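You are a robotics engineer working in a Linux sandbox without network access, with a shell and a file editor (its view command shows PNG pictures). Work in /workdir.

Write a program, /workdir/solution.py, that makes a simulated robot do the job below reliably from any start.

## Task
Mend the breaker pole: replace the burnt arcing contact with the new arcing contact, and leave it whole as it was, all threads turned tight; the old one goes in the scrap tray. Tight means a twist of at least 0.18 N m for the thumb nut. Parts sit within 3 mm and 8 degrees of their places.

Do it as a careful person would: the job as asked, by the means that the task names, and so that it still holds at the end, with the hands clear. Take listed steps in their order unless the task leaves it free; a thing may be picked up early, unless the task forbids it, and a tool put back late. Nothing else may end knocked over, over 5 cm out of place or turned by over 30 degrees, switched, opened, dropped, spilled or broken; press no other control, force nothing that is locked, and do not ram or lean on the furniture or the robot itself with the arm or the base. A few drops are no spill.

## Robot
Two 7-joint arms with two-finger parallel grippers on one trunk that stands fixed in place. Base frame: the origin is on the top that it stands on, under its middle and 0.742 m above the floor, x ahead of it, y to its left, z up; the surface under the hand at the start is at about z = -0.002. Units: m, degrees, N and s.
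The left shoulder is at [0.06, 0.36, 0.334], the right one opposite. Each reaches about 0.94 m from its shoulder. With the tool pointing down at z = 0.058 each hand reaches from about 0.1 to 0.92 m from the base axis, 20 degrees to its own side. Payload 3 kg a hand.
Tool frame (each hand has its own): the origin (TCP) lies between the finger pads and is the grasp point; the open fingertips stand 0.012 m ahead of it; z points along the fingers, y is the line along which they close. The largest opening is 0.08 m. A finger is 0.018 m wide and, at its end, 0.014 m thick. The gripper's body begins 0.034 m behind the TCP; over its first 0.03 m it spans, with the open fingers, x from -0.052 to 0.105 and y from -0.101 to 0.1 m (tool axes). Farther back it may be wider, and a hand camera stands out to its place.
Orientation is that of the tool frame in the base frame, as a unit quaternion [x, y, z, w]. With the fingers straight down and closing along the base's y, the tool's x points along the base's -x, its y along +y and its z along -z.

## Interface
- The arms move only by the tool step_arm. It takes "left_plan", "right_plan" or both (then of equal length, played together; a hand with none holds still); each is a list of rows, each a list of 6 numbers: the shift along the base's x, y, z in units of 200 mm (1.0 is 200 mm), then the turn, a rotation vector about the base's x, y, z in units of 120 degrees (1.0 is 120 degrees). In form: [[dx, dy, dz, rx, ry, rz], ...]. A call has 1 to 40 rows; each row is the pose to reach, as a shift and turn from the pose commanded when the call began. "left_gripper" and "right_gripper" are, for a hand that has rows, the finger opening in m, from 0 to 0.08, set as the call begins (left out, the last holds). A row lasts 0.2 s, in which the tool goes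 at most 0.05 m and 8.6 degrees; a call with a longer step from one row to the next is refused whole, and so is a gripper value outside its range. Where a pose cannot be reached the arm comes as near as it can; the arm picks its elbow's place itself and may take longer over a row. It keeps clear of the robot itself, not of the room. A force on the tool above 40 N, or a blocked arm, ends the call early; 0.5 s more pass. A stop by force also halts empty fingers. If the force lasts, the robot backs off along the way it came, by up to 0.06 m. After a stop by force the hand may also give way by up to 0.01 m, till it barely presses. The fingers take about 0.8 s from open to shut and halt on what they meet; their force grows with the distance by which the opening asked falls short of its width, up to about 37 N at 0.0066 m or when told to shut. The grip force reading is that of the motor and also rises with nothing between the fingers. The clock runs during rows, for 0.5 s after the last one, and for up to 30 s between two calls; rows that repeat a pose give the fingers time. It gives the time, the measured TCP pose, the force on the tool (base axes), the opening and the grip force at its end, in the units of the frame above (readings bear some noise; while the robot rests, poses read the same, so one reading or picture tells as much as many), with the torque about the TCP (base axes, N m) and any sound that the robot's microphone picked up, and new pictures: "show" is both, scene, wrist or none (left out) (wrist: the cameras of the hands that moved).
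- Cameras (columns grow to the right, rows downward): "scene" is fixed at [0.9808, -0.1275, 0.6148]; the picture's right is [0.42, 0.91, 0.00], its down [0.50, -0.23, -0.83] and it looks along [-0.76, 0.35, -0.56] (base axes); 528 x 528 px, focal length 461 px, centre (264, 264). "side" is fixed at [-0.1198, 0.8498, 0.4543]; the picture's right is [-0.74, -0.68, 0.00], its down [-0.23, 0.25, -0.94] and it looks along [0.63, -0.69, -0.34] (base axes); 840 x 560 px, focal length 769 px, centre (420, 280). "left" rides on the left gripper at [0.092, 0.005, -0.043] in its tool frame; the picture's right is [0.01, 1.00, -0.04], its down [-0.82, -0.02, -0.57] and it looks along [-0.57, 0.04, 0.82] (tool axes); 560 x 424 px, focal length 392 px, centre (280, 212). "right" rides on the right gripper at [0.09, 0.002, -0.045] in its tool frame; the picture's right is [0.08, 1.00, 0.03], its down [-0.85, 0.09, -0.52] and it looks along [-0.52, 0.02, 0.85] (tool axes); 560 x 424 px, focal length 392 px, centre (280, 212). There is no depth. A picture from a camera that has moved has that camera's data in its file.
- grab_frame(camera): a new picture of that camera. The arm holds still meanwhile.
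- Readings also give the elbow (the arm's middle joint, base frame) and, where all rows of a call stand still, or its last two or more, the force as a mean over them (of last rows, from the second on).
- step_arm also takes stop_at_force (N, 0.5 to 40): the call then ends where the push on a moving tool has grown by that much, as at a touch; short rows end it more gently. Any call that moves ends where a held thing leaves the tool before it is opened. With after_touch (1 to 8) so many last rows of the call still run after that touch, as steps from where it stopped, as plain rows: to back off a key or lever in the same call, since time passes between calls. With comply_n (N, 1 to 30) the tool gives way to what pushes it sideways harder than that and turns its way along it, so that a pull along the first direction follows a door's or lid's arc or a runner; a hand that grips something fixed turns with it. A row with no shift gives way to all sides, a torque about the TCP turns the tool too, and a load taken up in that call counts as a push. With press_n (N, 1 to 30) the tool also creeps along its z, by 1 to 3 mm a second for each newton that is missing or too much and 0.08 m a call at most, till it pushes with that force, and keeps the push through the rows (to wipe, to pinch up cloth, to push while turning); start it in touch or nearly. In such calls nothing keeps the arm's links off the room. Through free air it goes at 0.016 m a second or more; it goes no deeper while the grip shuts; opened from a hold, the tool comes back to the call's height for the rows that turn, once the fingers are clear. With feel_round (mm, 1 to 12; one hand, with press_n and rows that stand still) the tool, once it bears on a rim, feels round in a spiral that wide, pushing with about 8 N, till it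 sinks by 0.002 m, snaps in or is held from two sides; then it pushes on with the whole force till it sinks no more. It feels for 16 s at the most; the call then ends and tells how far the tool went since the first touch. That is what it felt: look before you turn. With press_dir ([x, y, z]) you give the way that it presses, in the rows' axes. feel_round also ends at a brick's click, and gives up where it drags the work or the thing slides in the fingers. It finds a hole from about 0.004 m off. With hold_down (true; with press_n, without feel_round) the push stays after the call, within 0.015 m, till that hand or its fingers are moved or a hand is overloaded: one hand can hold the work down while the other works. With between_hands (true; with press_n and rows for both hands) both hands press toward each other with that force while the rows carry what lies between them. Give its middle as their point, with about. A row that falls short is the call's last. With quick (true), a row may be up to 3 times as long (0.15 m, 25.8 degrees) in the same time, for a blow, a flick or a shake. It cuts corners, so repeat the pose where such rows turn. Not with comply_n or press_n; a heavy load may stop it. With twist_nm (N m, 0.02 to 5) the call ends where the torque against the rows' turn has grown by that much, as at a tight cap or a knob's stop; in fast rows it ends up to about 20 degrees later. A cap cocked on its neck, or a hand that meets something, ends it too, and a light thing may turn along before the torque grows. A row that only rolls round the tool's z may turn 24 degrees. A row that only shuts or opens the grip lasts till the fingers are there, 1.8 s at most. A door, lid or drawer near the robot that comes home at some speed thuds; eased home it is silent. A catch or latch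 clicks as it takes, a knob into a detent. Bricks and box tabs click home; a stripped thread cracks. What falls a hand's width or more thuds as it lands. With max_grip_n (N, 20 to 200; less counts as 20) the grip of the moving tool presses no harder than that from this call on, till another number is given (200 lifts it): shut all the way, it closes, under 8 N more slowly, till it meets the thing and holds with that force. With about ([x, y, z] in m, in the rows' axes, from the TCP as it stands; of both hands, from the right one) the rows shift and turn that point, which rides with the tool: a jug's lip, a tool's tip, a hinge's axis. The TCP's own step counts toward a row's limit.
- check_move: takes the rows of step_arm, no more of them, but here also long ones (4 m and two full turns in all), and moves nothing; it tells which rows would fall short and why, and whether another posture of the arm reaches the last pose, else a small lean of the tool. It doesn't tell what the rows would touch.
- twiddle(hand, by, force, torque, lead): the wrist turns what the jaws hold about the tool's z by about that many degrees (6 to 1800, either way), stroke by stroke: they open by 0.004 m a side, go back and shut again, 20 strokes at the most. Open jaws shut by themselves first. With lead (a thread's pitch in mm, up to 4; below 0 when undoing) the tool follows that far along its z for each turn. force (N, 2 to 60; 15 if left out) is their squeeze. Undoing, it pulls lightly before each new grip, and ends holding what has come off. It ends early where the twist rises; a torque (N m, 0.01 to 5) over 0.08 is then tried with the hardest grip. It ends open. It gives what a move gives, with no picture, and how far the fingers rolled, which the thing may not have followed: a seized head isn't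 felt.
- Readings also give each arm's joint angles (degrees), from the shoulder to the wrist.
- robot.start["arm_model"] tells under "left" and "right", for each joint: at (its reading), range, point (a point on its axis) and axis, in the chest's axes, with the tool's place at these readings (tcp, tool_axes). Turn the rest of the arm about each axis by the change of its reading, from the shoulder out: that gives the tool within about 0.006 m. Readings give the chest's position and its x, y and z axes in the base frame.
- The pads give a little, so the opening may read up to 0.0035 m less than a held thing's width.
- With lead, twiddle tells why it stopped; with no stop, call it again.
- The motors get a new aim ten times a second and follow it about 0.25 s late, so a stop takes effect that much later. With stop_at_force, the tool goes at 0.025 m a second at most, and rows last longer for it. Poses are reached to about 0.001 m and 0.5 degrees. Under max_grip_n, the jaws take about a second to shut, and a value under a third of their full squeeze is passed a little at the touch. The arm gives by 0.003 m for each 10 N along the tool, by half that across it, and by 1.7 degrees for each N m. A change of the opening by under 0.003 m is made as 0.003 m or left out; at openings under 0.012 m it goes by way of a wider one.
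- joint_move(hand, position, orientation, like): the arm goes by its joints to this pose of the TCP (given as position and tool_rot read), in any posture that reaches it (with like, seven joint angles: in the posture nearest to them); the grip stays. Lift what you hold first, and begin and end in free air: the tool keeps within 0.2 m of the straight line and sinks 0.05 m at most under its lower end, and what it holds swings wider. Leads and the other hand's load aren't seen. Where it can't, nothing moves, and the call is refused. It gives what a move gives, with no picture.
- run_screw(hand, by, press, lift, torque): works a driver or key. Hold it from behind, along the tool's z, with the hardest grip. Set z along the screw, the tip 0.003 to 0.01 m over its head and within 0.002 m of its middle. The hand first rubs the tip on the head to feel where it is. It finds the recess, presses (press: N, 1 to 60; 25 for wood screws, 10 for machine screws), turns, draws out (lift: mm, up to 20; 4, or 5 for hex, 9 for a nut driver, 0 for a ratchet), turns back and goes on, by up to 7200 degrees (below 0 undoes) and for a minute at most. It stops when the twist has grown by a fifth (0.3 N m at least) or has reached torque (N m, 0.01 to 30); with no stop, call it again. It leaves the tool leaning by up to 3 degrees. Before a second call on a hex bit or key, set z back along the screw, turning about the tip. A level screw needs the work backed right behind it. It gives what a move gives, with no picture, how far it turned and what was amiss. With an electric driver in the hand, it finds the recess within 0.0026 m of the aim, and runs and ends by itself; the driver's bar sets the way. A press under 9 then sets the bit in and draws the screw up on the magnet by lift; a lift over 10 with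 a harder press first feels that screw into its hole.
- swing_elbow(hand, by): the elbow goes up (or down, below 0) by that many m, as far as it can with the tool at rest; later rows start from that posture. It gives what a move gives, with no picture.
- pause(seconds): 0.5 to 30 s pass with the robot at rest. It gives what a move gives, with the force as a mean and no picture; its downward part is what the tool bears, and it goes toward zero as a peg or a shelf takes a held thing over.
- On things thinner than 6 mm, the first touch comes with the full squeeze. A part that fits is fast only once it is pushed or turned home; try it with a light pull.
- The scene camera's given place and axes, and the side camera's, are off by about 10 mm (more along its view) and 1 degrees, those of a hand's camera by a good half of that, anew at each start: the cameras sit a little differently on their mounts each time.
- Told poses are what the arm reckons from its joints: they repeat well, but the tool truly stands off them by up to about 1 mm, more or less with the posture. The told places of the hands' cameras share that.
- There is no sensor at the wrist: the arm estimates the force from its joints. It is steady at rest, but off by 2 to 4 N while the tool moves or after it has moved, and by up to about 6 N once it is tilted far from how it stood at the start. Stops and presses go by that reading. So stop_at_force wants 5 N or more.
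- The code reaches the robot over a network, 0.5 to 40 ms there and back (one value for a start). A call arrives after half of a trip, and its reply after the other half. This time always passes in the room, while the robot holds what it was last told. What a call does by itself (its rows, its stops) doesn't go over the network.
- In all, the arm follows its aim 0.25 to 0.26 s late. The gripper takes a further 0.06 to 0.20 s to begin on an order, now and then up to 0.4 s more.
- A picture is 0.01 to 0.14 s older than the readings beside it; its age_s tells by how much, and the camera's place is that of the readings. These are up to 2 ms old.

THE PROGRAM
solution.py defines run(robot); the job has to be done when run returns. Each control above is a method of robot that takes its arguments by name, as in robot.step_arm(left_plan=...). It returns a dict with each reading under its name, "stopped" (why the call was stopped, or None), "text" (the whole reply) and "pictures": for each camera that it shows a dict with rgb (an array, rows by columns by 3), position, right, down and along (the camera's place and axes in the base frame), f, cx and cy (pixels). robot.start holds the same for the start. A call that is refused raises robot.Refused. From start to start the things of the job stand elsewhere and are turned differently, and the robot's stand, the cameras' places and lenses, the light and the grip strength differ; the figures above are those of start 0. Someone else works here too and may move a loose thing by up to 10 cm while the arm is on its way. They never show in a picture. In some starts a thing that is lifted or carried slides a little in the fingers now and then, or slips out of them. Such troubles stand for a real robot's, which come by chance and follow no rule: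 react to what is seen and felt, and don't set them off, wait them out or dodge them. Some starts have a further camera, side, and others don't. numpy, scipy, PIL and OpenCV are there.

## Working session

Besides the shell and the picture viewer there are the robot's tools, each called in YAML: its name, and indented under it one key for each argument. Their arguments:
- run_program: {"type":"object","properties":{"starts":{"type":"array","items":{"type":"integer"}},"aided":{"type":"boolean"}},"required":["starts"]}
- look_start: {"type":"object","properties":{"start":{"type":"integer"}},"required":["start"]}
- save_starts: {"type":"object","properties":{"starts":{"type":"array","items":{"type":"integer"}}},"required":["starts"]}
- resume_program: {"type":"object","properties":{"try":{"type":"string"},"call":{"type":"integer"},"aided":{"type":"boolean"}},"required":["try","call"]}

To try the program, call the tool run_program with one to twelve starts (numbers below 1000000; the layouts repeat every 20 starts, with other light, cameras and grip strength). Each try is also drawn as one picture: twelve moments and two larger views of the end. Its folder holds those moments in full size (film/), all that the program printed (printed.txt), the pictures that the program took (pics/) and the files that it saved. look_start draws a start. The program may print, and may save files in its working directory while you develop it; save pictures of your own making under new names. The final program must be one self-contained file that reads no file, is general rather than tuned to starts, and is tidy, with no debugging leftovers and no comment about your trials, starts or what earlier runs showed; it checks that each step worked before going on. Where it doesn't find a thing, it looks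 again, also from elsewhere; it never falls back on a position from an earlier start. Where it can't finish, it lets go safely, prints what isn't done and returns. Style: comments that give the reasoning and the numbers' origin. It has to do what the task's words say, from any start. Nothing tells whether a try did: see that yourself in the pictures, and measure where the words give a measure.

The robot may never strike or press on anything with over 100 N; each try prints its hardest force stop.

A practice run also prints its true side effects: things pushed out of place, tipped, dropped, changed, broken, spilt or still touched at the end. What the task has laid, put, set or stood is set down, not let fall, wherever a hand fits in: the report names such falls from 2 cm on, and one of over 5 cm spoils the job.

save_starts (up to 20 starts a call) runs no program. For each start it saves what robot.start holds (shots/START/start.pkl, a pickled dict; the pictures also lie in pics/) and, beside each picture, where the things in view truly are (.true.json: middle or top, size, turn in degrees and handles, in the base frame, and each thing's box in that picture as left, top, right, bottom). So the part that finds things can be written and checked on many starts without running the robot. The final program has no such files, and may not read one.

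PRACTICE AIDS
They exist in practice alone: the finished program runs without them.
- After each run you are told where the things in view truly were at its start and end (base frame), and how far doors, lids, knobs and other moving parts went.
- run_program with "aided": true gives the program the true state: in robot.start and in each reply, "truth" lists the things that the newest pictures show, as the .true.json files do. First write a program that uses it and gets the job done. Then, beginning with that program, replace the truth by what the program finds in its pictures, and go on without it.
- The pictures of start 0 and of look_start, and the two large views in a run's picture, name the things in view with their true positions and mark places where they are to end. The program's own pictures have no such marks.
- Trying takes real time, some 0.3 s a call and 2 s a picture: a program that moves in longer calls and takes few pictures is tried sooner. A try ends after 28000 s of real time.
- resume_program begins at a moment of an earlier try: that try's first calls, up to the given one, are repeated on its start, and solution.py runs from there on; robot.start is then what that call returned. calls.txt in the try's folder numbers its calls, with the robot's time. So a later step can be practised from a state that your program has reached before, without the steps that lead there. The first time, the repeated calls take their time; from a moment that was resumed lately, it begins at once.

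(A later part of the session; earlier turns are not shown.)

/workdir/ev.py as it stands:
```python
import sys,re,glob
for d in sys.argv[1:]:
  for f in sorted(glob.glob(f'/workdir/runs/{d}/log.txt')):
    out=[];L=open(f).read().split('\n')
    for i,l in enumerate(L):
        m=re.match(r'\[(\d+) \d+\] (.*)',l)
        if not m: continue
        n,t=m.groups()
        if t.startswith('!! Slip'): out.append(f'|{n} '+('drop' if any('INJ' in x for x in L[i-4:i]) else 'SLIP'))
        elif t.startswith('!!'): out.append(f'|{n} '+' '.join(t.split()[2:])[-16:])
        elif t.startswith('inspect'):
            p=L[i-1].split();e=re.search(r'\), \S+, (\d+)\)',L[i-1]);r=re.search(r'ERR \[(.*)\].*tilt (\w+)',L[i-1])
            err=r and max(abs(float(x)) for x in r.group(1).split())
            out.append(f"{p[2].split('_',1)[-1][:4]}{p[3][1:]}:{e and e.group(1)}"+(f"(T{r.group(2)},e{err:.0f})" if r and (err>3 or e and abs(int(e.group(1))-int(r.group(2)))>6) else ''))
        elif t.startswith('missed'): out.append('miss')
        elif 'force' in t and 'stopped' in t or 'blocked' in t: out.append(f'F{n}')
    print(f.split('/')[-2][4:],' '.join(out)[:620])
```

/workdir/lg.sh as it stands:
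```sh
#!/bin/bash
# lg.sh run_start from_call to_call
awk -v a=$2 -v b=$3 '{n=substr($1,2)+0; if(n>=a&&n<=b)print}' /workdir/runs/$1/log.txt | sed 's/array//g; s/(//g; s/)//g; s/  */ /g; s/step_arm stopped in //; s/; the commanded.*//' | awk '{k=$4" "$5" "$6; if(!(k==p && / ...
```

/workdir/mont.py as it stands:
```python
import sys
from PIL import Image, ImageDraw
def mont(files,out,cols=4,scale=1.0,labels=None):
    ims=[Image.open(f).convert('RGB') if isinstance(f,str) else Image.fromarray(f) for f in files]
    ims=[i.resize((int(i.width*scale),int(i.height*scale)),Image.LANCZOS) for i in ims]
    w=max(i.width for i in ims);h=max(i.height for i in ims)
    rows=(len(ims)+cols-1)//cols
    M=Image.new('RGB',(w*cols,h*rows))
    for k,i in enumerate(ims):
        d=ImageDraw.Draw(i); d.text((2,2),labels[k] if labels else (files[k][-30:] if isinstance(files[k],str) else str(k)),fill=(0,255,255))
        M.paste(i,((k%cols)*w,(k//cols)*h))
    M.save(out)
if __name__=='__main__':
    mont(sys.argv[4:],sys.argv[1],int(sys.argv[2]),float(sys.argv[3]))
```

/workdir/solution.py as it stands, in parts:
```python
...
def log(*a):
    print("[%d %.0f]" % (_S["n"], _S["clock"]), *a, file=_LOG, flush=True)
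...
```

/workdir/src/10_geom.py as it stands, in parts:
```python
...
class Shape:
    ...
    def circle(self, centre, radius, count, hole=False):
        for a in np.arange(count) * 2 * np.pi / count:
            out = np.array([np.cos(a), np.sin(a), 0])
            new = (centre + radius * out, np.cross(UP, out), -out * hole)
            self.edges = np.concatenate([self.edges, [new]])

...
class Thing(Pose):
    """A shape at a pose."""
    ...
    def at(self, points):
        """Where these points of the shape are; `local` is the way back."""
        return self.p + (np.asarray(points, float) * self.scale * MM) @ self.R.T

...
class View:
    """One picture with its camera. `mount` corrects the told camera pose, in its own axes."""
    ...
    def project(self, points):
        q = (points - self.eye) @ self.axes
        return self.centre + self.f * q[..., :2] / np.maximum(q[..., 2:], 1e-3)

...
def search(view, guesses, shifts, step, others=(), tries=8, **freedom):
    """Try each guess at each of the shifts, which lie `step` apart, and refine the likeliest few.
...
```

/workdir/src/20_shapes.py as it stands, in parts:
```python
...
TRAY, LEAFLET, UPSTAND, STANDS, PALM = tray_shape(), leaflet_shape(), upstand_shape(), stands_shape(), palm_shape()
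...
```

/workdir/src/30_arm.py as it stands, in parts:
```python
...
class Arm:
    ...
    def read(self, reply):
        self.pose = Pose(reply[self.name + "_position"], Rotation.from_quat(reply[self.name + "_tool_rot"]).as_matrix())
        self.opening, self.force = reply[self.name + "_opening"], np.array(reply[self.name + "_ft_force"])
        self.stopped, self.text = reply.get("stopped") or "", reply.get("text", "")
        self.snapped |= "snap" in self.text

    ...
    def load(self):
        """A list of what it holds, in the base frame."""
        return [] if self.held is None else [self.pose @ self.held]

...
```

run_program:
  starts: [43,44,45,46,47,48,49,50,51,52,53,54]
  aided: false

```text
start 43: the program ran to its end; ended at 1115 s after 678 calls; force stops 0; side effects: none; picture: runs/027_start43/film.png
truly, at the start (base frame, m): arcing contact middle [0.334, 0.329, 0.016], turned -150.0 degrees; arc hood middle [0.358, 0.011, 0.073], turned -94.0 degrees; thumb nut middle [0.353, -0.056, 0.057], turned -94.0 degrees; pole scrap top [0.348, -0.266, -0.004], turned -83.0 degrees; leaflet middle [0.626, -0.086, 0.122], turned -88.0 degrees; scrap tray middle [0.348, -0.266, 0.008], turned -83.0 degrees
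truly, at the end (base frame, m): arcing contact middle [0.358, 0.011, 0.052], turned 86.0 degrees; arc hood middle [0.357, 0.011, 0.073], turned -93.0 degrees; thumb nut middle [0.353, -0.056, 0.057], turned -74.0 degrees; burnt arcing contact middle [0.348, -0.268, 0.02], turned -84.0 degrees; pole scrap top [0.348, -0.266, -0.004], turned -83.0 degrees
calls 678 clock 1115 pics 47 real 1268 cpu 68

start 44: the program ran to its end; ended at 825 s after 481 calls; force stops 2, the hardest at 87 N; side effects: none; picture: runs/027_start44/film.png
truly, at the start (base frame, m): arcing contact middle [0.209, 0.163, 0.015], turned -78.0 degrees; arc hood middle [0.37, 0.065, 0.074], turned -85.0 degrees; thumb nut middle [0.376, -0.004, 0.057], turned -85.0 degrees; pole scrap top [0.442, -0.185, -0.005], turned -98.0 degrees; leaflet middle [0.569, 0.179, 0.118], turned -66.0 degrees; scrap tray middle [0.442, -0.185, 0.007], turned -98.0 degrees
truly, at the end (base frame, m): arcing contact middle [0.209, 0.163, 0.015], turned -78.0 degrees; arc hood middle [0.289, -0.09, 0.024], turned -85.0 degrees; contact keeper middle [0.37, 0.064, 0.05], turned -84.0 degrees; thumb nut middle [0.2, -0.001, -0.001], turned 35.0 degrees; thumb nut middle [0.411, -0.391, -0.001], turned -44.0 degrees; burnt arcing contact middle [0.37, 0.064, 0.052], turned -85.0 degrees; pole scrap top [0.442, -0.185, -0.005], turned -98.0 degrees
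Stopped: it slipped out of the fingers. Not done: take off the hood; take off the keeper; scrap the burnt contact; put on the new contact; put on the keeper; put on the hood; put on the right nut; put on the left nut; check on the burnt contact
calls 481 clock 825 pics 44 real 1100 cpu 102

start 45: the program ran to its end; ended at 1270 s after 774 calls; force stops 0; side effects: none; picture: runs/027_start45/film.png
truly, at the start (base frame, m): arcing contact middle [0.344, 0.3, 0.02], turned 63.0 degrees; arc hood middle [0.337, 0.021, 0.078], turned -93.0 degrees; thumb nut middle [0.341, 0.089, 0.062], turned -15.0 degrees; thumb nut middle [0.334, -0.047, 0.061], turned 67.0 degrees; pole scrap top [0.327, -0.251, 0.0], turned -109.0 degrees; leaflet middle [0.588, 0.045, 0.123], turned -96.0 degrees; scrap tray middle [0.327, -0.251, 0.012], turned -109.0 degrees
truly, at the end (base frame, m): arcing contact middle [0.338, 0.022, 0.056], turned 87.0 degrees; arc hood middle [0.338, 0.021, 0.078], turned -93.0 degrees; thumb nut middle [0.341, 0.089, 0.061], turned -110.0 degrees; thumb nut middle [0.334, -0.047, 0.061], turned -43.0 degrees; burnt arcing contact middle [0.327, -0.252, 0.024], turned -109.0 degrees; pole scrap top [0.327, -0.251, 0.0], turned -109.0 degrees
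calls 774 clock 1270 pics 58 real 1452 cpu 106

start 46: the program ran to its end; ended at 1341 s after 808 calls; force stops 0; side effects: none; picture: runs/027_start46/film.png
truly, at the start (base frame, m): arcing contact middle [0.359, 0.158, 0.016], turned -137.0 degrees; arc hood middle [0.261, 0.009, 0.076], turned -94.0 degrees; thumb nut middle [0.265, 0.079, 0.059], turned 45.0 degrees; thumb nut middle [0.256, -0.062, 0.059], turned 104.0 degrees; pole scrap top [0.294, -0.25, -0.005], turned -105.0 degrees; leaflet middle [0.493, 0.076, 0.124], turned -93.0 degrees
truly, at the end (base frame, m): arcing contact middle [0.261, 0.009, 0.054], turned 87.0 degrees; arc hood middle [0.26, 0.009, 0.076], turned -94.0 degrees; thumb nut middle [0.265, 0.079, 0.059], turned -100.0 degrees; burnt arcing contact middle [0.292, -0.252, 0.02], turned -102.0 degrees; pole scrap top [0.294, -0.25, -0.005], turned -105.0 degrees
calls 808 clock 1341 pics 61 real 1525 cpu 84

start 47: the program ran to its end; ended at 1178 s after 714 calls; force stops 0; side effects: none; picture: runs/027_start47/film.png
truly, at the start (base frame, m): arcing contact middle [0.236, 0.318, 0.017], turned 118.0 degrees; arc hood middle [0.298, -0.019, 0.074], turned -88.0 degrees; thumb nut middle [0.296, 0.048, 0.058], turned -88.0 degrees; thumb nut middle [0.301, -0.087, 0.058], turned -135.0 degrees; pole scrap top [0.353, -0.281, -0.003], turned -100.0 degrees; leaflet middle [0.554, 0.059, 0.12], turned -104.0 degrees; scrap tray middle [0.353, -0.281, 0.008], turned -100.0 degrees
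truly, at the end (base frame, m): arcing contact middle [0.298, -0.019, 0.053], turned 92.0 degrees; arc hood middle [0.299, -0.019, 0.074], turned -88.0 degrees; thumb nut middle [0.296, 0.048, 0.058], turned -108.0 degrees; thumb nut middle [0.301, -0.087, 0.058], turned -84.0 degrees; burnt arcing contact middle [0.353, -0.281, 0.021], turned -100.0 degrees; pole scrap top [0.353, -0.281, -0.003], turned -100.0 degrees
calls 714 clock 1178 pics 47 real 1374 cpu 70

start 48: the program ran to its end; ended at 1354 s after 797 calls; force stops 0; side effects: none; picture: runs/027_start48/film.png
truly, at the start (base frame, m): arcing contact middle [0.331, 0.169, 0.023], turned 102.0 degrees; arc hood middle [0.363, -0.014, 0.084], turned -95.0 degrees; thumb nut middle [0.369, 0.057, 0.066], turned -95.0 degrees; thumb nut middle [0.357, -0.085, 0.067], turned 114.0 degrees; pole scrap top [0.352, -0.287, 0.002], turned -83.0 degrees; leaflet middle [0.631, -0.055, 0.137], turned -107.0 degrees; scrap tray middle [0.352, -0.287, 0.013], turned -83.0 degrees
truly, at the end (base frame, m): arcing contact middle [0.363, -0.014, 0.061], turned 85.0 degrees; arc hood middle [0.363, -0.014, 0.084], turned -95.0 degrees; thumb nut middle [0.369, 0.057, 0.066], turned -85.0 degrees; thumb nut middle [0.357, -0.085, 0.066], turned -69.0 degrees; burnt arcing contact middle [0.35, -0.289, 0.027], turned -83.0 degrees; pole scrap top [0.352, -0.287, 0.002], turned -83.0 degrees
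calls 797 clock 1354 pics 47 real 1525 cpu 70

start 49: the program ran to its end; ended at 1131 s after 683 calls; force stops 0; side effects: none; picture: runs/027_start49/film.png
truly, at the start (base frame, m): arcing contact middle [0.273, 0.198, 0.024], turned 60.0 degrees; arc hood middle [0.311, 0.066, 0.085], turned -84.0 degrees; thumb nut middle [0.303, 0.138, 0.067], turned -84.0 degrees; thumb nut middle [0.319, -0.005, 0.067], turned -84.0 degrees; pole scrap top [0.364, -0.225, 0.002], turned -74.0 degrees; leaflet middle [0.568, 0.024, 0.136], turned -88.0 degrees
truly, at the end (base frame, m): arcing contact middle [0.311, 0.067, 0.062], turned 96.0 degrees; arc hood middle [0.31, 0.067, 0.085], turned -84.0 degrees; thumb nut middle [0.303, 0.138, 0.067], turned -91.0 degrees; thumb nut middle [0.319, -0.005, 0.067], turned -89.0 degrees; burnt arcing contact middle [0.376, -0.222, 0.028], turned -75.0 degrees; pole scrap top [0.364, -0.225, 0.002], turned -74.0 degrees
calls 683 clock 1131 pics 47 real 1324 cpu 65

start 50: the program ran to its end; ended at 1341 s after 782 calls; force stops 0; side effects: none; picture: runs/027_start50/film.png
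truly, at the start (base frame, m): arcing contact middle [0.133, 0.054, 0.021], turned 46.0 degrees; arc hood middle [0.285, 0.085, 0.075], turned -87.0 degrees; thumb nut middle [0.282, 0.149, 0.061], turned 9.0 degrees; thumb nut middle [0.288, 0.021, 0.06], turned -32.0 degrees; pole scrap top [0.333, -0.171, 0.002], turned -89.0 degrees; leaflet middle [0.517, 0.11, 0.122], turned -85.0 degrees; scrap tray middle [0.333, -0.171, 0.013], turned -89.0 degrees
truly, at the end (base frame, m): arcing contact middle [0.285, 0.085, 0.055], turned -87.0 degrees; arc hood middle [0.285, 0.085, 0.075], turned -87.0 degrees; thumb nut middle [0.282, 0.149, 0.059], turned -75.0 degrees; thumb nut middle [0.288, 0.021, 0.059], turned 33.0 degrees; burnt arcing contact middle [0.344, -0.17, 0.024], turned -89.0 degrees; pole scrap top [0.333, -0.171, 0.002], turned -89.0 degrees
calls 782 clock 1341 pics 47 real 1554 cpu 66

start 51: the program ran to its end; ended at 1225 s after 748 calls; force stops 0; side effects: none; picture: runs/027_start51/film.png
truly, at the start (base frame, m): arcing contact middle [0.297, 0.087, 0.017], turned -149.0 degrees; arc hood middle [0.357, -0.043, 0.075], turned -89.0 degrees; thumb nut middle [0.356, 0.024, 0.059], turned 75.0 degrees; thumb nut middle [0.358, -0.111, 0.059], turned 103.0 degrees; pole scrap top [0.403, -0.287, -0.003], turned -78.0 degrees; leaflet middle [0.603, 0.095, 0.129], turned -83.0 degrees; scrap tray middle [0.403, -0.287, 0.008], turned -78.0 degrees
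truly, at the end (base frame, m): arcing contact middle [0.357, -0.043, 0.053], turned -89.0 degrees; arc hood middle [0.358, -0.042, 0.075], turned -89.0 degrees; thumb nut middle [0.356, 0.024, 0.058], turned -96.0 degrees; thumb nut middle [0.358, -0.111, 0.058], turned -50.0 degrees; burnt arcing contact middle [0.399, -0.286, 0.021], turned -78.0 degrees; pole scrap top [0.403, -0.287, -0.003], turned -78.0 degrees
calls 748 clock 1224 pics 47 real 1415 cpu 69

start 52: the program ran to its end; ended at 1166 s after 692 calls; force stops 0; side effects: none; picture: runs/027_start52/film.png
truly, at the start (base frame, m): arcing contact middle [0.34, 0.353, 0.02], turned -152.0 degrees; arc hood middle [0.372, 0.161, 0.076], turned -86.0 degrees; thumb nut middle [0.367, 0.227, 0.06], turned -86.0 degrees; thumb nut middle [0.377, 0.096, 0.061], turned -59.0 degrees; pole scrap top [0.429, -0.113, 0.001], turned -67.0 degrees; scrap tray middle [0.429, -0.113, 0.012], turned -67.0 degrees; leaflet middle [0.627, 0.249, 0.13], turned -73.0 degrees
truly, at the end (base frame, m): arcing contact middle [0.372, 0.162, 0.055], turned 94.0 degrees; arc hood middle [0.371, 0.161, 0.076], turned -86.0 degrees; thumb nut middle [0.367, 0.227, 0.06], turned -92.0 degrees; thumb nut middle [0.377, 0.096, 0.06], turned -86.0 degrees; burnt arcing contact middle [0.428, -0.11, 0.024], turned -67.0 degrees; pole scrap top [0.429, -0.113, 0.001], turned -67.0 degrees
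calls 692 clock 1166 pics 47 real 1357 cpu 70

start 53: the program ran to its end; ended at 1240 s after 745 calls; force stops 0; side effects: none; picture: runs/027_start53/film.png
truly, at the start (base frame, m): arcing contact middle [0.279, 0.113, 0.021], turned 60.0 degrees; arc hood middle [0.353, 0.013, 0.076], turned -94.0 degrees; thumb nut middle [0.358, 0.077, 0.061], turned -13.0 degrees; thumb nut middle [0.348, -0.051, 0.061], turned 98.0 degrees; pole scrap top [0.345, -0.242, 0.002], turned -90.0 degrees; leaflet middle [0.537, 0.074, 0.139], turned -97.0 degrees; scrap tray middle [0.345, -0.242, 0.014], turned -90.0 degrees
truly, at the end (base frame, m): arcing contact middle [0.353, 0.012, 0.055], turned 86.0 degrees; arc hood middle [0.353, 0.013, 0.076], turned -94.0 degrees; thumb nut middle [0.348, -0.051, 0.06], turned -56.0 degrees; burnt arcing contact middle [0.347, -0.242, 0.025], turned -90.0 degrees; pole scrap top [0.345, -0.242, 0.002], turned -90.0 degrees
calls 745 clock 1240 pics 51 real 1444 cpu 73

start 54: the program ran to its end; ended at 1345 s after 819 calls; force stops 2, the hardest at 40 N; side effects: none; picture: runs/027_start54/film.png
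truly, at the start (base frame, m): arcing contact middle [0.23, 0.137, 0.019], turned -32.0 degrees; arc hood middle [0.321, -0.059, 0.073], turned -94.0 degrees; thumb nut middle [0.325, 0.005, 0.057], turned -94.0 degrees; thumb nut middle [0.317, -0.122, 0.057], turned -94.0 degrees; pole scrap top [0.337, -0.306, 0.0], turned -89.0 degrees; leaflet middle [0.54, 0.012, 0.128], turned -81.0 degrees; scrap tray middle [0.337, -0.306, 0.012], turned -89.0 degrees
truly, at the end (base frame, m): arcing contact middle [0.321, -0.058, 0.053], turned -94.0 degrees; arc hood middle [0.321, -0.059, 0.073], turned -94.0 degrees; thumb nut middle [0.325, 0.005, 0.057], turned -77.0 degrees; thumb nut middle [0.317, -0.122, 0.057], turned -77.0 degrees; burnt arcing contact middle [0.337, -0.311, 0.023], turned -86.0 degrees; pole scrap top [0.337, -0.306, 0.0], turned -89.0 degrees
calls 819 clock 1345 pics 54 real 1527 cpu 77
```

```bash
cd /workdir; python ev.py '027_*' | cut -c1-330; ./lg.sh 027_start44 255 345 210
```

```text
start43 
start44 |307  on the way down F472 F474
start45 |151 SLIP left.95:180 left.79:90 F596 F597 F599 F604 |604 idn't get across F607 |607 idn't get across left.87:0
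start46 |369 SLIP new_.90:96 new_.88:96 new_.95:0
start47 
start48 
start49 
start50 miss
start51 miss
start52 
start53 miss |372 n't where it was keep.91:0 miss
start54 F633 |633 idn't get across left.89:0 F666 |666 idn't get across
[273 474] strokes 43
[275 477] plan 0.1s right nut right 'take yaw 121 tilt 0', 'put', [ 410., -390., 9.], 121, 0, 0.016
[280 484] 05_held 0.81 [ 409.5, -390.1, 71.1], 120.3, 1 [ 0.33 0. -1.16] 0.81 [ 0.33 0. -1.16]
[280 484] bare 0
[282 492] row 13 right hand: touch
[282 492] down [ 0.4 -0.24 -0.07]
[285 495] 06_right_nut 0.98 [ 410.7, -390.5, -8.8], 130.5, 0 
[285 495] >> take_off hood
[286 495] plan 1.4s hood right 'take yaw 5 tilt 0', 'put', [ 560., -390., 40.], -40, 0, 0.016
[292 506] 07_hood 0.99 [369.5, 64.9, 42.1], 5.0, 0 
[300 519] plan 0.1s hood right 'take yaw 5 tilt 0', 'put', [ 559., -390., 40.], -40, 0, 0.016
[302 526] step_arm heard: pop
[304 527] 08_held 0.08 [ 561. , -391. , 71.4], -39.8, 1 [-0.01 -0.29 -1.5 ] 0.08 [-0.01 -0.29 -1.5 ]
[304 527] bare 0
[305 532] row 18 right hand: touch
[306 534] row 3 right hand: touch
[307 535] row 3 right hand: touch
[307 535] down [ 0.33 0.26 16.93]
[307 535] !! Mishap it met something on the way down
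[308 535] plan 0.1s hood right 'take yaw -40 tilt 0', 'put', [ 559., -300., 40.], 5, 0, 0.016
[312 540] 09_held 0.07 [ 560.6, -300. , 71. ], 5.3, 0 [-0.49 0.57 -0.37] 0.07 [-0.49 0.57 -0.37]
[312 540] bare 0
[314 547] row 3 right hand: touch
[315 548] row 4 right hand: touch
[315 548] down [ 0.29 -0.24 16.93]
[316 548] plan 0.1s hood right 'take yaw 5 tilt 0', 'put', [ 559., -210., 40.], 5, 0, 0.016
[321 554] 10_held 0.07 [ 559.5, -209.8, 71.2], 5.2, 1 [-0.76 0.51 1.57] 0.07 [-0.76 0.51 1.57]
[321 554] bare 33
[322 554] plan 0.1s hood right 'take yaw 5 tilt 0', 'put', [289., -90., 40.], 5, 0, 0.016
[326 561] 11_held 0.13 [290.3, -91.1, 70.6], 5.2, 1 [-1.06 0.06 1.39] 0.13 [-1.06 0.06 1.39]
[326 561] bare 2
[327 567] row 17 right hand: touch
[328 568] row 2 right hand: touch
[329 569] row 3 right hand: touch
[329 569] down [-0.01 -0.74 20.53]
[330 569] plan 0.1s hood right 'take yaw 5 tilt 0', 'put', [290., 299., 40.], 50, 0, 0.016
[334 576] 12_held 0.11 [290.2, 299.6, 70.8], 50.1, 2 [-0.78 0.25 1.46] 0.11 [-0.78 0.25 1.46]
[334 576] bare 23
[336 576] plan 0.2s hood right 'take yaw 50 tilt 0', 'put', [ 319., -180., 40.], 5, 0, 0.016
[341 586] 13_held 0.12 [ 320.2, -179.4, 71.3], 5.6, 0 [-1.32 -0.27 0.31] 0.12 [-1.32 -0.27 0.31]
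[341 586] bare 5
[342 591] row 17 right hand: touch
[343 592] row 3 right hand: touch
[344 593] row 2 right hand: touch
[344 593] down [-0.81 0.56 20.43]
[345 593] plan 0.1s hood right 'take yaw 5 tilt 0', 'put', [ 559., -390., 40.], -40, 0, 0.016
```

```bash
cd /workdir && D=runs/027_start44; python mont.py v/m.png 3 0.9 $D/07_hood.png $D/08_held.png $D/11_held.png $(ls $D/film/* | tail -n 5 | head -n 3); ls $D/film; ./lg.sh 027_start44 462 481 260; sed -n 293,306p $D/calls.txt | cut -c1-200
```

```text
00_0s.png
01_29s.png
02_67s.png
03_104s.png
04_156s.png
05_196s.png
06_273s.png
07_338s.png
08_465s.png
09_576s.png
10_750s.png
11_825s.png
[463 791] 28_held 0.08 [ 559.9, -210. , 70.6], 5.4, 0 [ 0.05 -0.04 0.23] 0.08 [ 0.05 -0.04 0.23]
[463 791] bare 6
[464 796] row 18 right hand: touch
[465 798] row 3 right hand: touch
[466 799] row 3 right hand: touch
[466 799] down [-0.21 0.16 16.93]
[467 799] plan 0.1s hood right 'take yaw 5 tilt 0', 'put', [289., -90., 40.], 5, 0, 0.016
[471 805] 29_held 0.10 [288.8, -90.7, 71.3], 5.4, 1 [0.82 0.15 0.37] 0.1 [0.82 0.15 0.37]
[471 805] bare 0
[472 810] row 18 right hand: the force on the tool passed its limit at 53 N the readings are from after the stop
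[473 811] row 2 right hand: touch
[474 812] row 2 right hand: the force on the tool passed its limit at 87 N the readings are from after the stop
[474 812] down [-0.41 -0.34 16.53]
[475 812] plan 0.1s hood right 'take yaw 6 tilt 0', 'put', [290., 299., 40.], 51, 0, 0.016
[476 815] row 3 right hand: the held thing left the tool
[477 817] Traceback most recent call last:
293 510.1 s step_arm
294 511.0 s step_arm
295 511.9 s step_arm
296 512.9 s step_arm
297 513.8 s step_arm
298 515.6 s step_arm
299 519.1 s step_arm
300 520.6 s check_move
301 521.5 s step_arm
302 526.0 s step_arm
303 527.1 s step_arm
304 527.2 s grab_frame
305 532.5 s step_arm
306 533.7 s step_arm
```

View /workdir/v/m.png

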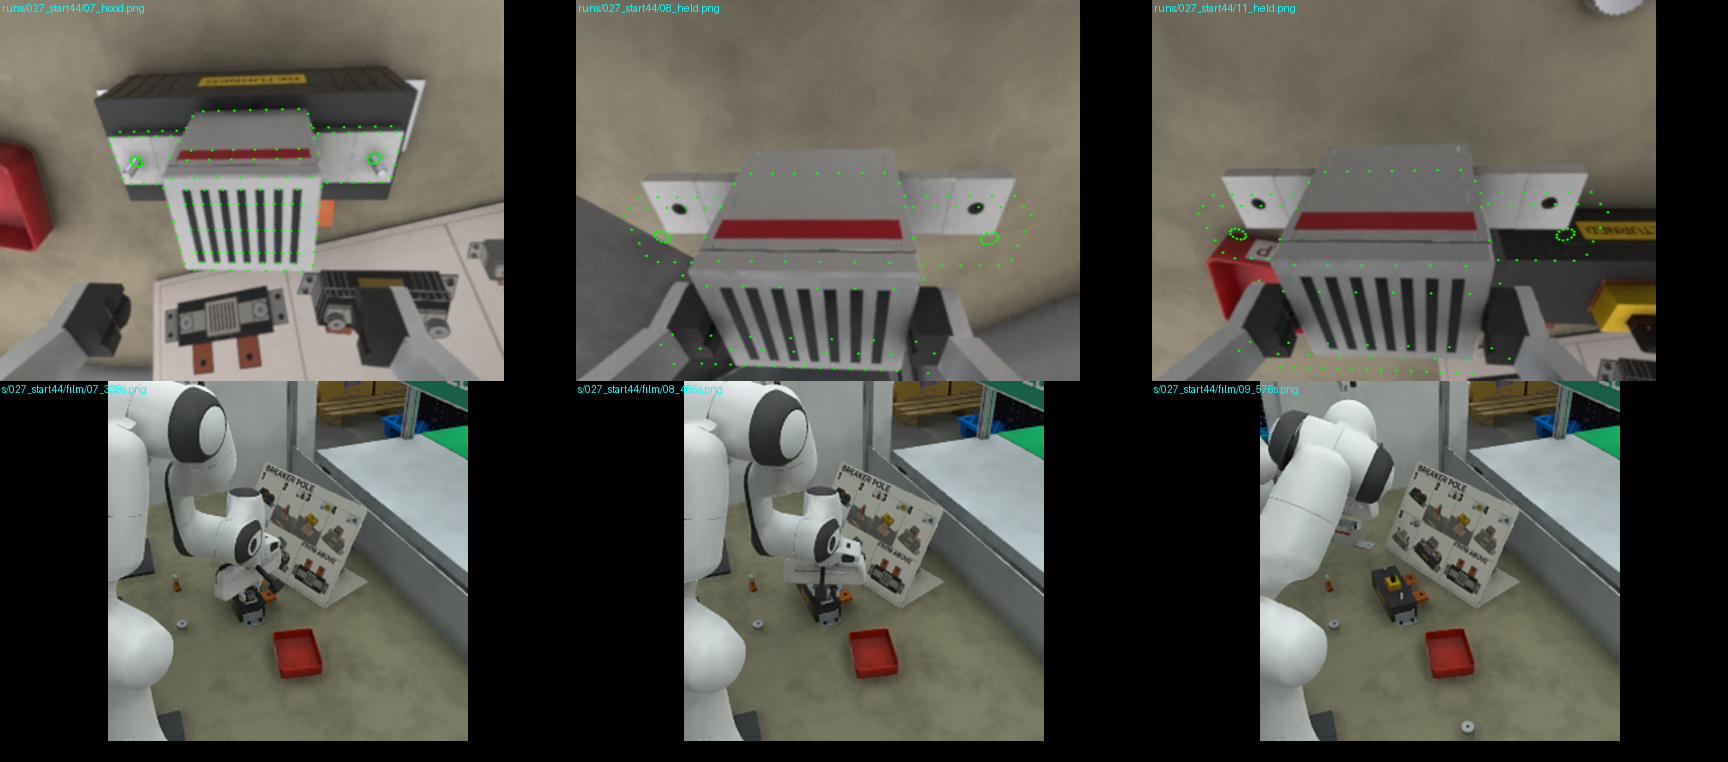

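```bash
cd /workdir && python - <<'E'
import glob,re,collections
C=collections.Counter();H=[]
for f in sorted(glob.glob('runs/02[067]_*/log.txt')):
    step='';prev=''
    for l in open(f):
        if '>> ' in l and 'hunt' not in l: step=l.split('>> ')[1].strip();pl=0
        if ' plan ' in l: pl+=1
        if 'heard' in l: C[(step,pl if pl<3 else 3,re.search(r'heard: ([\w, ]+)',l).group(1).strip())]+=1
        m=re.search(r'_held (\S+) .*\) +\[(.*?)\] (\S+) \[',l)
        if m:
            x=[float(v) for v in m.group(2).split()]
            if float(m.group(1))<.7 or abs(x[0])>2 or abs(x[1])>2.5 or abs(x[2])>4: H.append((f[5:16],step,m.group(1),[round(v,1) for v in x]))
for k,v in sorted(C.items()): print(k,v)
for h in H: print(*h)
E
./lg.sh 027_start45 575 612 200; ./lg.sh 027_start54 622 680 200
```

```text
('put_on keeper', 1, 'snap') 35
('take_off hood', 2, 'pop') 1
('take_off keeper', 1, 'pop') 35
('take_off keeper', 2, 'thud') 1
('take_off right nut', 2, 'thud') 1
020_start20 put_on left nut 0.61 [0.1, 0.3, 0.0]
020_start21 scrap burnt contact 0.54 [-0.4, 0.3, -2.6]
020_start21 scrap burnt contact 0.61 [0.1, 0.1, -0.2]
020_start21 put_on new contact 0.66 [-0.6, 0.3, -3.0]
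020_start21 put_on keeper 0.35 [0.6, 2.4, -0.9]
020_start23 scrap burnt contact 0.63 [-0.3, 0.1, -2.2]
020_start29 put_on left nut 0.53 [-0.2, 0.6, -1.8]
020_start34 take_off left nut 0.66 [-0.1, 0.2, -0.4]
020_start34 scrap burnt contact 0.68 [-0.6, 0.5, -2.4]
020_start35 take_off keeper 0.53 [-0.5, 3.0, -0.3]
020_start38 put_on left nut 0.53 [-0.3, -0.6, -0.4]
020_start39 put_on left nut 0.56 [-0.8, 0.4, -2.6]
026_start25 take_off keeper 0.37 [-1.3, 4.1, 0.2]
026_start27 take_off keeper 0.45 [-0.9, 4.3, 1.3]
026_start27 scrap burnt contact 0.66 [-0.7, 0.7, -2.5]
026_start28 scrap burnt contact 0.50 [-0.3, -0.3, -2.3]
026_start33 put_on keeper 0.49 [0.0, -0.1, 0.3]
026_start41 put_on keeper 0.50 [0.0, 4.3, -1.6]
026_start41 put_on hood 0.57 [-0.5, -0.5, -0.1]
026_start42 take_off left nut 0.59 [0.0, 0.0, 1.5]
026_start42 scrap burnt contact 0.41 [0.2, 0.3, 0.3]
026_start42 put_on new contact 0.82 [-0.1, 1.1, -5.0]
026_start42 put_on left nut 0.67 [-0.1, -0.1, 1.8]
026_start42 put_on left nut 0.21 [-0.3, -0.6, 0.2]
026_start42 put_on left nut 0.67 [-0.2, -0.2, 0.1]
026_start42 put_on left nut 0.39 [-0.0, 0.1, -1.4]
026_start42 put_on left nut 0.60 [0.1, 0.2, 0.7]
026_start57 put_on left nut 0.54 [0.1, 0.8, -1.8]
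027_start43 put_on new contact 0.57 [-1.0, 0.4, -2.5]
027_start44 take_off hood 0.08 [-0.0, -0.3, -1.5]
027_start44 take_off hood 0.07 [-0.5, 0.6, -0.4]
027_start44 take_off hood 0.07 [-0.8, 0.5, 1.6]
027_start44 take_off hood 0.13 [-1.1, 0.1, 1.4]
027_start44 take_off hood 0.11 [-0.8, 0.2, 1.5]
027_start44 take_off hood 0.12 [-1.3, -0.3, 0.3]
027_start44 take_off hood 0.08 [-0.0, 0.4, 0.2]
027_start44 take_off hood 0.09 [-0.9, -0.0, 1.4]
027_start44 take_off hood 0.06 [-0.6, 1.0, 0.5]
027_start44 take_off hood 0.13 [-0.6, 0.0, 1.7]
027_start44 take_off hood 0.07 [0.1, 0.7, 0.2]
027_start44 take_off hood 0.09 [-1.1, 0.5, 0.6]
027_start44 take_off hood 0.07 [0.5, 0.2, 0.5]
027_start44 take_off hood 0.05 [0.0, 0.4, 1.3]
027_start44 take_off hood 0.04 [-0.8, 1.0, 0.4]
027_start44 take_off hood 0.09 [0.9, -0.1, -1.0]
027_start44 take_off hood 0.10 [-0.5, 1.1, 1.7]
027_start44 take_off hood 0.09 [-0.5, 0.3, 0.4]
027_start44 take_off hood 0.11 [0.2, 0.7, 0.5]
027_start44 take_off hood 0.06 [0.5, -0.7, 0.4]
027_start44 take_off hood 0.08 [0.1, -0.0, 0.2]
027_start44 take_off hood 0.10 [0.8, 0.1, 0.4]
027_start45 scrap burnt contact 0.59 [-0.8, 2.2, -5.0]
027_start45 put_on left nut 0.59 [-0.7, 1.2, -0.1]
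027_start46 take_off right nut 0.61 [-0.5, -0.2, -1.2]
027_start46 put_on new contact 0.61 [-0.9, 0.4, -2.3]
027_start48 take_off right nut 0.61 [-0.2, -1.0, 0.0]
027_start48 scrap burnt contact 0.60 [-0.6, 0.9, -2.0]
027_start48 put_on left nut 0.66 [1.0, -0.2, -1.3]
027_start50 take_off left nut 0.92 [-0.4, 2.5, 0.9]
027_start54 take_off left nut 0.42 [5.8, -1.2, -4.5]
[575 945] 33_left_nut 0.79 [461.2, 437.1, 9.3], -132.8, 90 inspect
[575 945] inspect 15.4s True
[575 945] >> put_on left nut
[576 945] plan 1.6s left nut left 'take yaw 47 tilt 20', 'put', [553., 430., 13.], 2, 50, 0.016
[583 969] 36_left_nut 0.89 [461.1, 437.2, 9.3], 48.4, 90 
[590 978] plan 0.1s left nut left 'take yaw 47 tilt 20', 'put', [554., 430., 13.], 3, 50, 0.016
[594 985] 37_held 0.99 [552.9, 429.6, 77.2], 2.6, 21 [-0.99 1.01 -0.87] 0.99 [-0.99 1.01 -0.87]
[594 985] bare 0
[596 993] step_arm the left wrist leant on something, up to 46 N | hardest press of base, trunk or arm so far: 46 N | stopped in row 8 left hand: the arm was blocked hand on something outside
[597 996] step_arm the left wrist leant on something, up to 43 N | hardest press of base, trunk or arm so far: 46 N | stopped in row 12 left hand: the arm was blocked hand on something outside
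[597 996] down [-4.87 -0.76 2.4 ]
[598 996] step_arm the left wrist leant on something, up to 6 N | hardest press of base, trunk or arm so far: 46 N
[599 997] step_arm the left wrist leant on something, up to 32 N | hardest press of base, trunk or arm so far: 46 N | stopped in row 2 left hand: the arm was blocked hand on something outside
[599 997] >> hunt left nut
[601 999] step_arm the left wrist leant on something, up to 7 N | hardest press of base, trunk or arm so far: 46 N
[602 1000] step_arm hardest press of base, trunk or arm so far: 46 N
[603 1000] step_arm hardest press of base, trunk or arm so far: 46 N
[604 1002] step_arm the left forearm leant on something, up to 14 N | hardest press of base, trunk or arm so far: 46 N | stopped in row 5 left hand: the arm was blocked
[604 1002] !! Mishap the left arm didn't get across
[604 1002] >> hunt left nut
[606 1003] step_arm hardest press of base, trunk or arm so far: 46 N
[607 1004] step_arm the left forearm leant on something, up to 10 N | hardest press of base, trunk or arm so far: 46 N | stopped in row 2 left hand: the arm was blocked
[607 1004] !! Mishap the left arm didn't get across
[607 1004] >> hunt left nut
[609 1005] step_arm hardest press of base, trunk or arm so far: 46 N
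[610 1009] step_arm hardest press of base, trunk or arm so far: 46 N
[611 1010] step_arm hardest press of base, trunk or arm so far: 46 N
[623 1034] 31_right_nut 0.96 [ 317. , -122.3, 48.8], 90.6, 0 
[623 1034] home [-0.26 -0.09 -1.43] True
[623 1034] >> put_on left nut
[628 1044] plan 2.0s left nut left 'take yaw -98 tilt 0', 'put', [325., 4., 67.], -94, 0, 0.016
[633 1052] row 1 left hand: the force on the tool passed its limit at 40 N the readings are from after the stop
[633 1052] !! Mishap the left arm didn't get across
[633 1052] >> hunt left nut
[650 1068] 32_left_nut 0.89 [410.8, 236.5, -3.1], 6.8, 0 inspect
[650 1068] inspect 6.2s True
[650 1068] >> put_on left nut
[651 1068] plan 1.7s left nut left 'take yaw -83 tilt 0', 'put', [325., 4., 67.], -94, 0, 0.016
[658 1085] 35_left_nut 0.96 [410.6, 236.6, -3.1], -94.8, 0 
[666 1096] row 3 left hand: the force on the tool passed its limit at 40 N the readings are from after the stop
[666 1096] !! Mishap the left arm didn't get across
[667 1096] plan 0.1s left nut left 'take yaw -84 tilt 1', 'put', [410., 240., 14.], -84, 0, 0.016
[671 1099] 36_held 0.86 [409.8, 241.1, 76.9], -84.1, 0 [ 0.52 0.53 -0.05] 0.86 [ 0.52 0.53 -0.05]
[671 1099] bare 0
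[673 1107] row 13 left hand: touch
[673 1107] down [-0.15 -0.18 -0.2 ]
[676 1110] 37_left_nut 0.98 [409.9, 240.4, -3.1], -95.0, 0 
[676 1110] >> put_on left nut
[677 1110] plan 1.9s left nut left 'take yaw -114 tilt 0', 'put', [325., 4., 67.], -94, 0, 0.016
```

```bash
cd /workdir && cat > probe.py <<'E'
from PIL import Image
def run(robot):
    s = robot.start
    for k in s:
        if k.startswith(("left_", "right_")) and k.split("_", 1)[1] in ("position", "tool_rot", "ft_force", "joint angles", "elbow", "opening", "grip_force"): print(k, s[k], end="; ")
    print([(t["name"], t.get("centre"), t.get("tilt")) for t in s.get("truth") or [] if "hood" in t["name"] or "keeper" in t["name"]])
    for c in ("scene", "side", "left", "right"):
        try: Image.fromarray(robot.grab_frame(camera=c)["pictures"][c]["rgb"]).save("p_" + c + ".png")
        except Exception as e: pass
E
cp probe.py solution.py
```

```text
(no output)
```

resume_program:
  try: "027_start45"
  call: 604

```text
start 45: the program ran to its end; ended at 1003 s after 4 calls; force stops 0; side effects: none; picture: runs/028_start45/film.png
truly, at the start (base frame, m): arcing contact middle [0.344, 0.3, 0.02], turned 63.0 degrees; arc hood middle [0.337, 0.021, 0.078], turned -93.0 degrees; thumb nut middle [0.341, 0.089, 0.062], turned -15.0 degrees; thumb nut middle [0.334, -0.047, 0.061], turned 67.0 degrees; pole scrap top [0.327, -0.251, 0.0], turned -109.0 degrees; leaflet middle [0.588, 0.045, 0.123], turned -96.0 degrees; scrap tray middle [0.327, -0.251, 0.012], turned -109.0 degrees
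truly, at the end (base frame, m): arc hood middle [0.338, 0.021, 0.078], turned -93.0 degrees; thumb nut middle [0.548, 0.429, 0.004], turned -75.0 degrees; thumb nut middle [0.334, -0.047, 0.061], turned -43.0 degrees; burnt arcing contact middle [0.327, -0.252, 0.024], turned -109.0 degrees; pole scrap top [0.327, -0.251, 0.0], turned -109.0 degrees; leaflet middle [0.588, 0.039, 0.123], turned -97.0 degrees
left_position [0.5484, 0.4285, 0.1024]; left_tool_rot [0.128, 0.915, 0.047, -0.38]; left_ft_force [-0.1, -2.3, -2.6]; left_opening 0.0795; left_grip_force 0.1; left_joint angles [-134.6, -55.4, 123.5, 102.3, 23.1, 88.3, -40.5]; left_elbow [0.3101, 0.2049, 0.476]; right_position [0.3798, -0.6203, 0.4194]; right_tool_rot [-0.382, 0.924, -0.001, -0.001]; right_ft_force [0.5, -1.9, 0.7]; right_opening 0.0417; right_grip_force 0.0; right_joint angles [-43.4, -26.7, 3.6, 132.7, 1.5, 73.8, -85.5]; right_elbow [0.014, -0.309, 0.6531]; []
```

resume_program:
  try: "027_start54"
  call: 633

```text
start 54: the program ran to its end; ended at 1052 s after 4 calls; force stops 1, the hardest at 40 N; side effects: none; picture: runs/029_start54/film.png
truly, at the start (base frame, m): arcing contact middle [0.23, 0.137, 0.019], turned -32.0 degrees; arc hood middle [0.321, -0.059, 0.073], turned -94.0 degrees; thumb nut middle [0.325, 0.005, 0.057], turned -94.0 degrees; thumb nut middle [0.317, -0.122, 0.057], turned -94.0 degrees; pole scrap top [0.337, -0.306, 0.0], turned -89.0 degrees; leaflet middle [0.54, 0.012, 0.128], turned -81.0 degrees; scrap tray middle [0.337, -0.306, 0.012], turned -89.0 degrees
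truly, at the end (base frame, m): arc hood middle [0.321, -0.059, 0.073], turned -94.0 degrees; thumb nut middle [0.411, 0.236, 0.004], turned -3.0 degrees; thumb nut middle [0.317, -0.122, 0.057], turned -77.0 degrees; burnt arcing contact middle [0.337, -0.311, 0.023], turned -86.0 degrees; pole scrap top [0.337, -0.306, 0.0], turned -89.0 degrees; leaflet middle [0.544, 0.007, 0.128], turned -81.0 degrees
left_position [0.4097, 0.2431, 0.1094]; left_tool_rot [0.752, 0.659, 0.002, 0.001]; left_ft_force [-1.9, 0.5, 1.2]; left_opening 0.04; left_grip_force 0.1; left_joint angles [33.7, -1.3, -15.5, 162.0, -1.4, 19.0, -78.1]; left_elbow [0.1329, 0.3378, 0.652]; right_position [0.3796, -0.6202, 0.4197]; right_tool_rot [-0.385, 0.923, 0.0, -0.003]; right_ft_force [-0.1, 0.3, -0.9]; right_opening 0.0398; right_grip_force 0.1; right_joint angles [-136.0, 63.9, 126.0, 128.1, -47.4, 98.6, -41.4]; right_elbow [-0.0818, -0.5902, 0.5171]; []
```

resume_program:
  try: "027_start44"
  call: 301
  aided: true

```text
start 44: the program ran to its end; ended at 522 s after 4 calls; force stops 0; side effects: pole hood is still touched; picture: runs/030_start44/film.png
truly, at the start (base frame, m): arcing contact middle [0.209, 0.163, 0.015], turned -78.0 degrees; arc hood middle [0.37, 0.065, 0.074], turned -85.0 degrees; thumb nut middle [0.376, -0.004, 0.057], turned -85.0 degrees; pole scrap top [0.442, -0.185, -0.005], turned -98.0 degrees; leaflet middle [0.569, 0.179, 0.118], turned -66.0 degrees; scrap tray middle [0.442, -0.185, 0.007], turned -98.0 degrees
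truly, at the end (base frame, m): arcing contact middle [0.209, 0.163, 0.015], turned -78.0 degrees; arc hood middle [0.37, 0.064, 0.108], turned -85.0 degrees; contact keeper middle [0.37, 0.065, 0.049], turned -85.0 degrees; thumb nut middle [0.2, -0.001, -0.001], turned 35.0 degrees; thumb nut middle [0.411, -0.391, -0.001], turned -44.0 degrees; pole scrap top [0.442, -0.185, -0.005], turned -98.0 degrees; leaflet middle [0.569, 0.179, 0.118], turned -66.0 degrees; scrap tray middle [0.442, -0.185, 0.007], turned -98.0 degrees
left_position [0.3794, 0.6199, 0.4202]; left_tool_rot [0.381, 0.925, -0.001, 0.0]; left_ft_force [-0.8, 0.1, 2.1]; left_opening 0.0425; left_grip_force 0.1; left_joint angles [-13.7, -28.9, -21.2, 132.4, -10.3, 75.1, -74.6]; left_elbow [-0.03, 0.3689, 0.6481]; right_position [0.3689, 0.0644, 0.1406]; right_tool_rot [-0.043, 0.999, 0.003, 0.001]; right_ft_force [0.5, -0.4, -1.9]; right_opening 0.0607; right_grip_force 38.5; right_joint angles [24.3, 15.7, 28.9, 132.5, -13.3, 34.0, 58.2]; right_elbow [0.185, -0.26, 0.6187]; [('arc hood', [0.37, 0.064, 0.108], 0)]
```

```bash
cd /workdir && grep -h survey runs/027_start54/log.txt runs/027_start45/log.txt | cut -c1-140; cat off.py; cat > leaf2.py <<'E'
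import json,glob,pickle,numpy as np,cv2,sys
from PIL import Image
exec(open('src/10_geom.py').read()+open('src/20_shapes.py').read())
from mont import mont
ims=[];lab=[]
d='runs/027_start54'
D=pickle.load(open(sorted(glob.glob(d+'/04_*.pkl'))[0],'rb'));b=D['bench']
_,p,R,sc=b['leaflet'];t=Thing(LEAFLET,p,R,sc);print(p,t.yaw,sc,t.at((142,0,0)))
for f in sorted(glob.glob(d+'/pics/*right.json'))[1:4]:
    j=json.load(open(f));j['rgb']=np.array(Image.open(f[:-5]+'.png').convert('RGB'))
    v=View(j,D['mount'],np.ones(3),None);im=j['rgb'].copy()
    for q in v.project(t.at(t.shape.edges[:,0])): cv2.circle(im,tuple(q.astype(int)),1,(0,255,0),-1)
    ims.append(im);lab.append(f[-14:])
for f in ['runs/029_start54/p_side.png','runs/029_start54/p_scene.png','runs/029_start54/p_left.png','runs/028_start45/p_side.png','runs/028_start45/p_scene.png']+sorted(glob.glob('runs/028_start45/film/*'))[-1:]+sorted(glob.glob('runs/029_start54/film/*'))[-1:]:
    if glob.glob(f): i=Image.open(f).convert('RGB');i.thumbnail((560,424));ims.append(np.array(i));lab.append(f)
mont(ims,'v/m.png',3,1.0,lab)
E
python leaf2.py
```

```text
[79 135] survey 28.6s ('leaflet', array([462., -95.,  -3.]), 9, '') ('tray', array([ 335., -302.,   -3.]), 5, '') ('new contact', array([230
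[78 136] survey 32.2s ('leaflet', array([498.,  57.,  -3.]), -6, '') ('tray', array([ 328., -251.,   -3.]), 161, '') ('new contact', array([
from dev import *
exec(''.join(open(f).read() for f in sorted(glob.glob('/workdir/src/*.py'))))
class Fake:
    Refused=RuntimeError
    start={**{h+'_position':[.4,0,.3] for h in('left','right')},**{h+'_tool_rot':[0,1,0,0] for h in('left','right')},**{h+'_opening':.08 for h in('left','right')},**{h+'_ft_force':[0,0,0] for h in('left','right')}}
    def check_move(s,**k): return {'text':'ok'}
des=lambda t:t and Thing(globals()[t[0][0]],*t[1:])
def state(f):
    d=load(f);j=Job(Fake());j.bench.clear();j.bench.update({k:des(t) for k,t in d['bench'].items()});j.bench.level=d['level']
    j.bench.setdefault('upstand',Thing(UPSTAND,j.bench['pole'].p,j.bench['pole'].R))
    a=j.arm;a.pose=a.aim=Pose(*d['pose']);a.opening=a.width=d['opening'];a.held=des(d['held']);a.mount=d['mount'];a.white=d['white']
    def use(arm): j.arm=arm
    j.use=use
    v=View(d['pic'],a.mount,a.white,Thing(fingers_shape(round(a.opening,3)),a.pose.p,a.pose.R))
    return j,v,d
[ 0.46241877 -0.09521453 -0.0029268 ] 9.248901255020371 0.969438244402879 [ 0.53035405 -0.08415191  0.11629046]
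```

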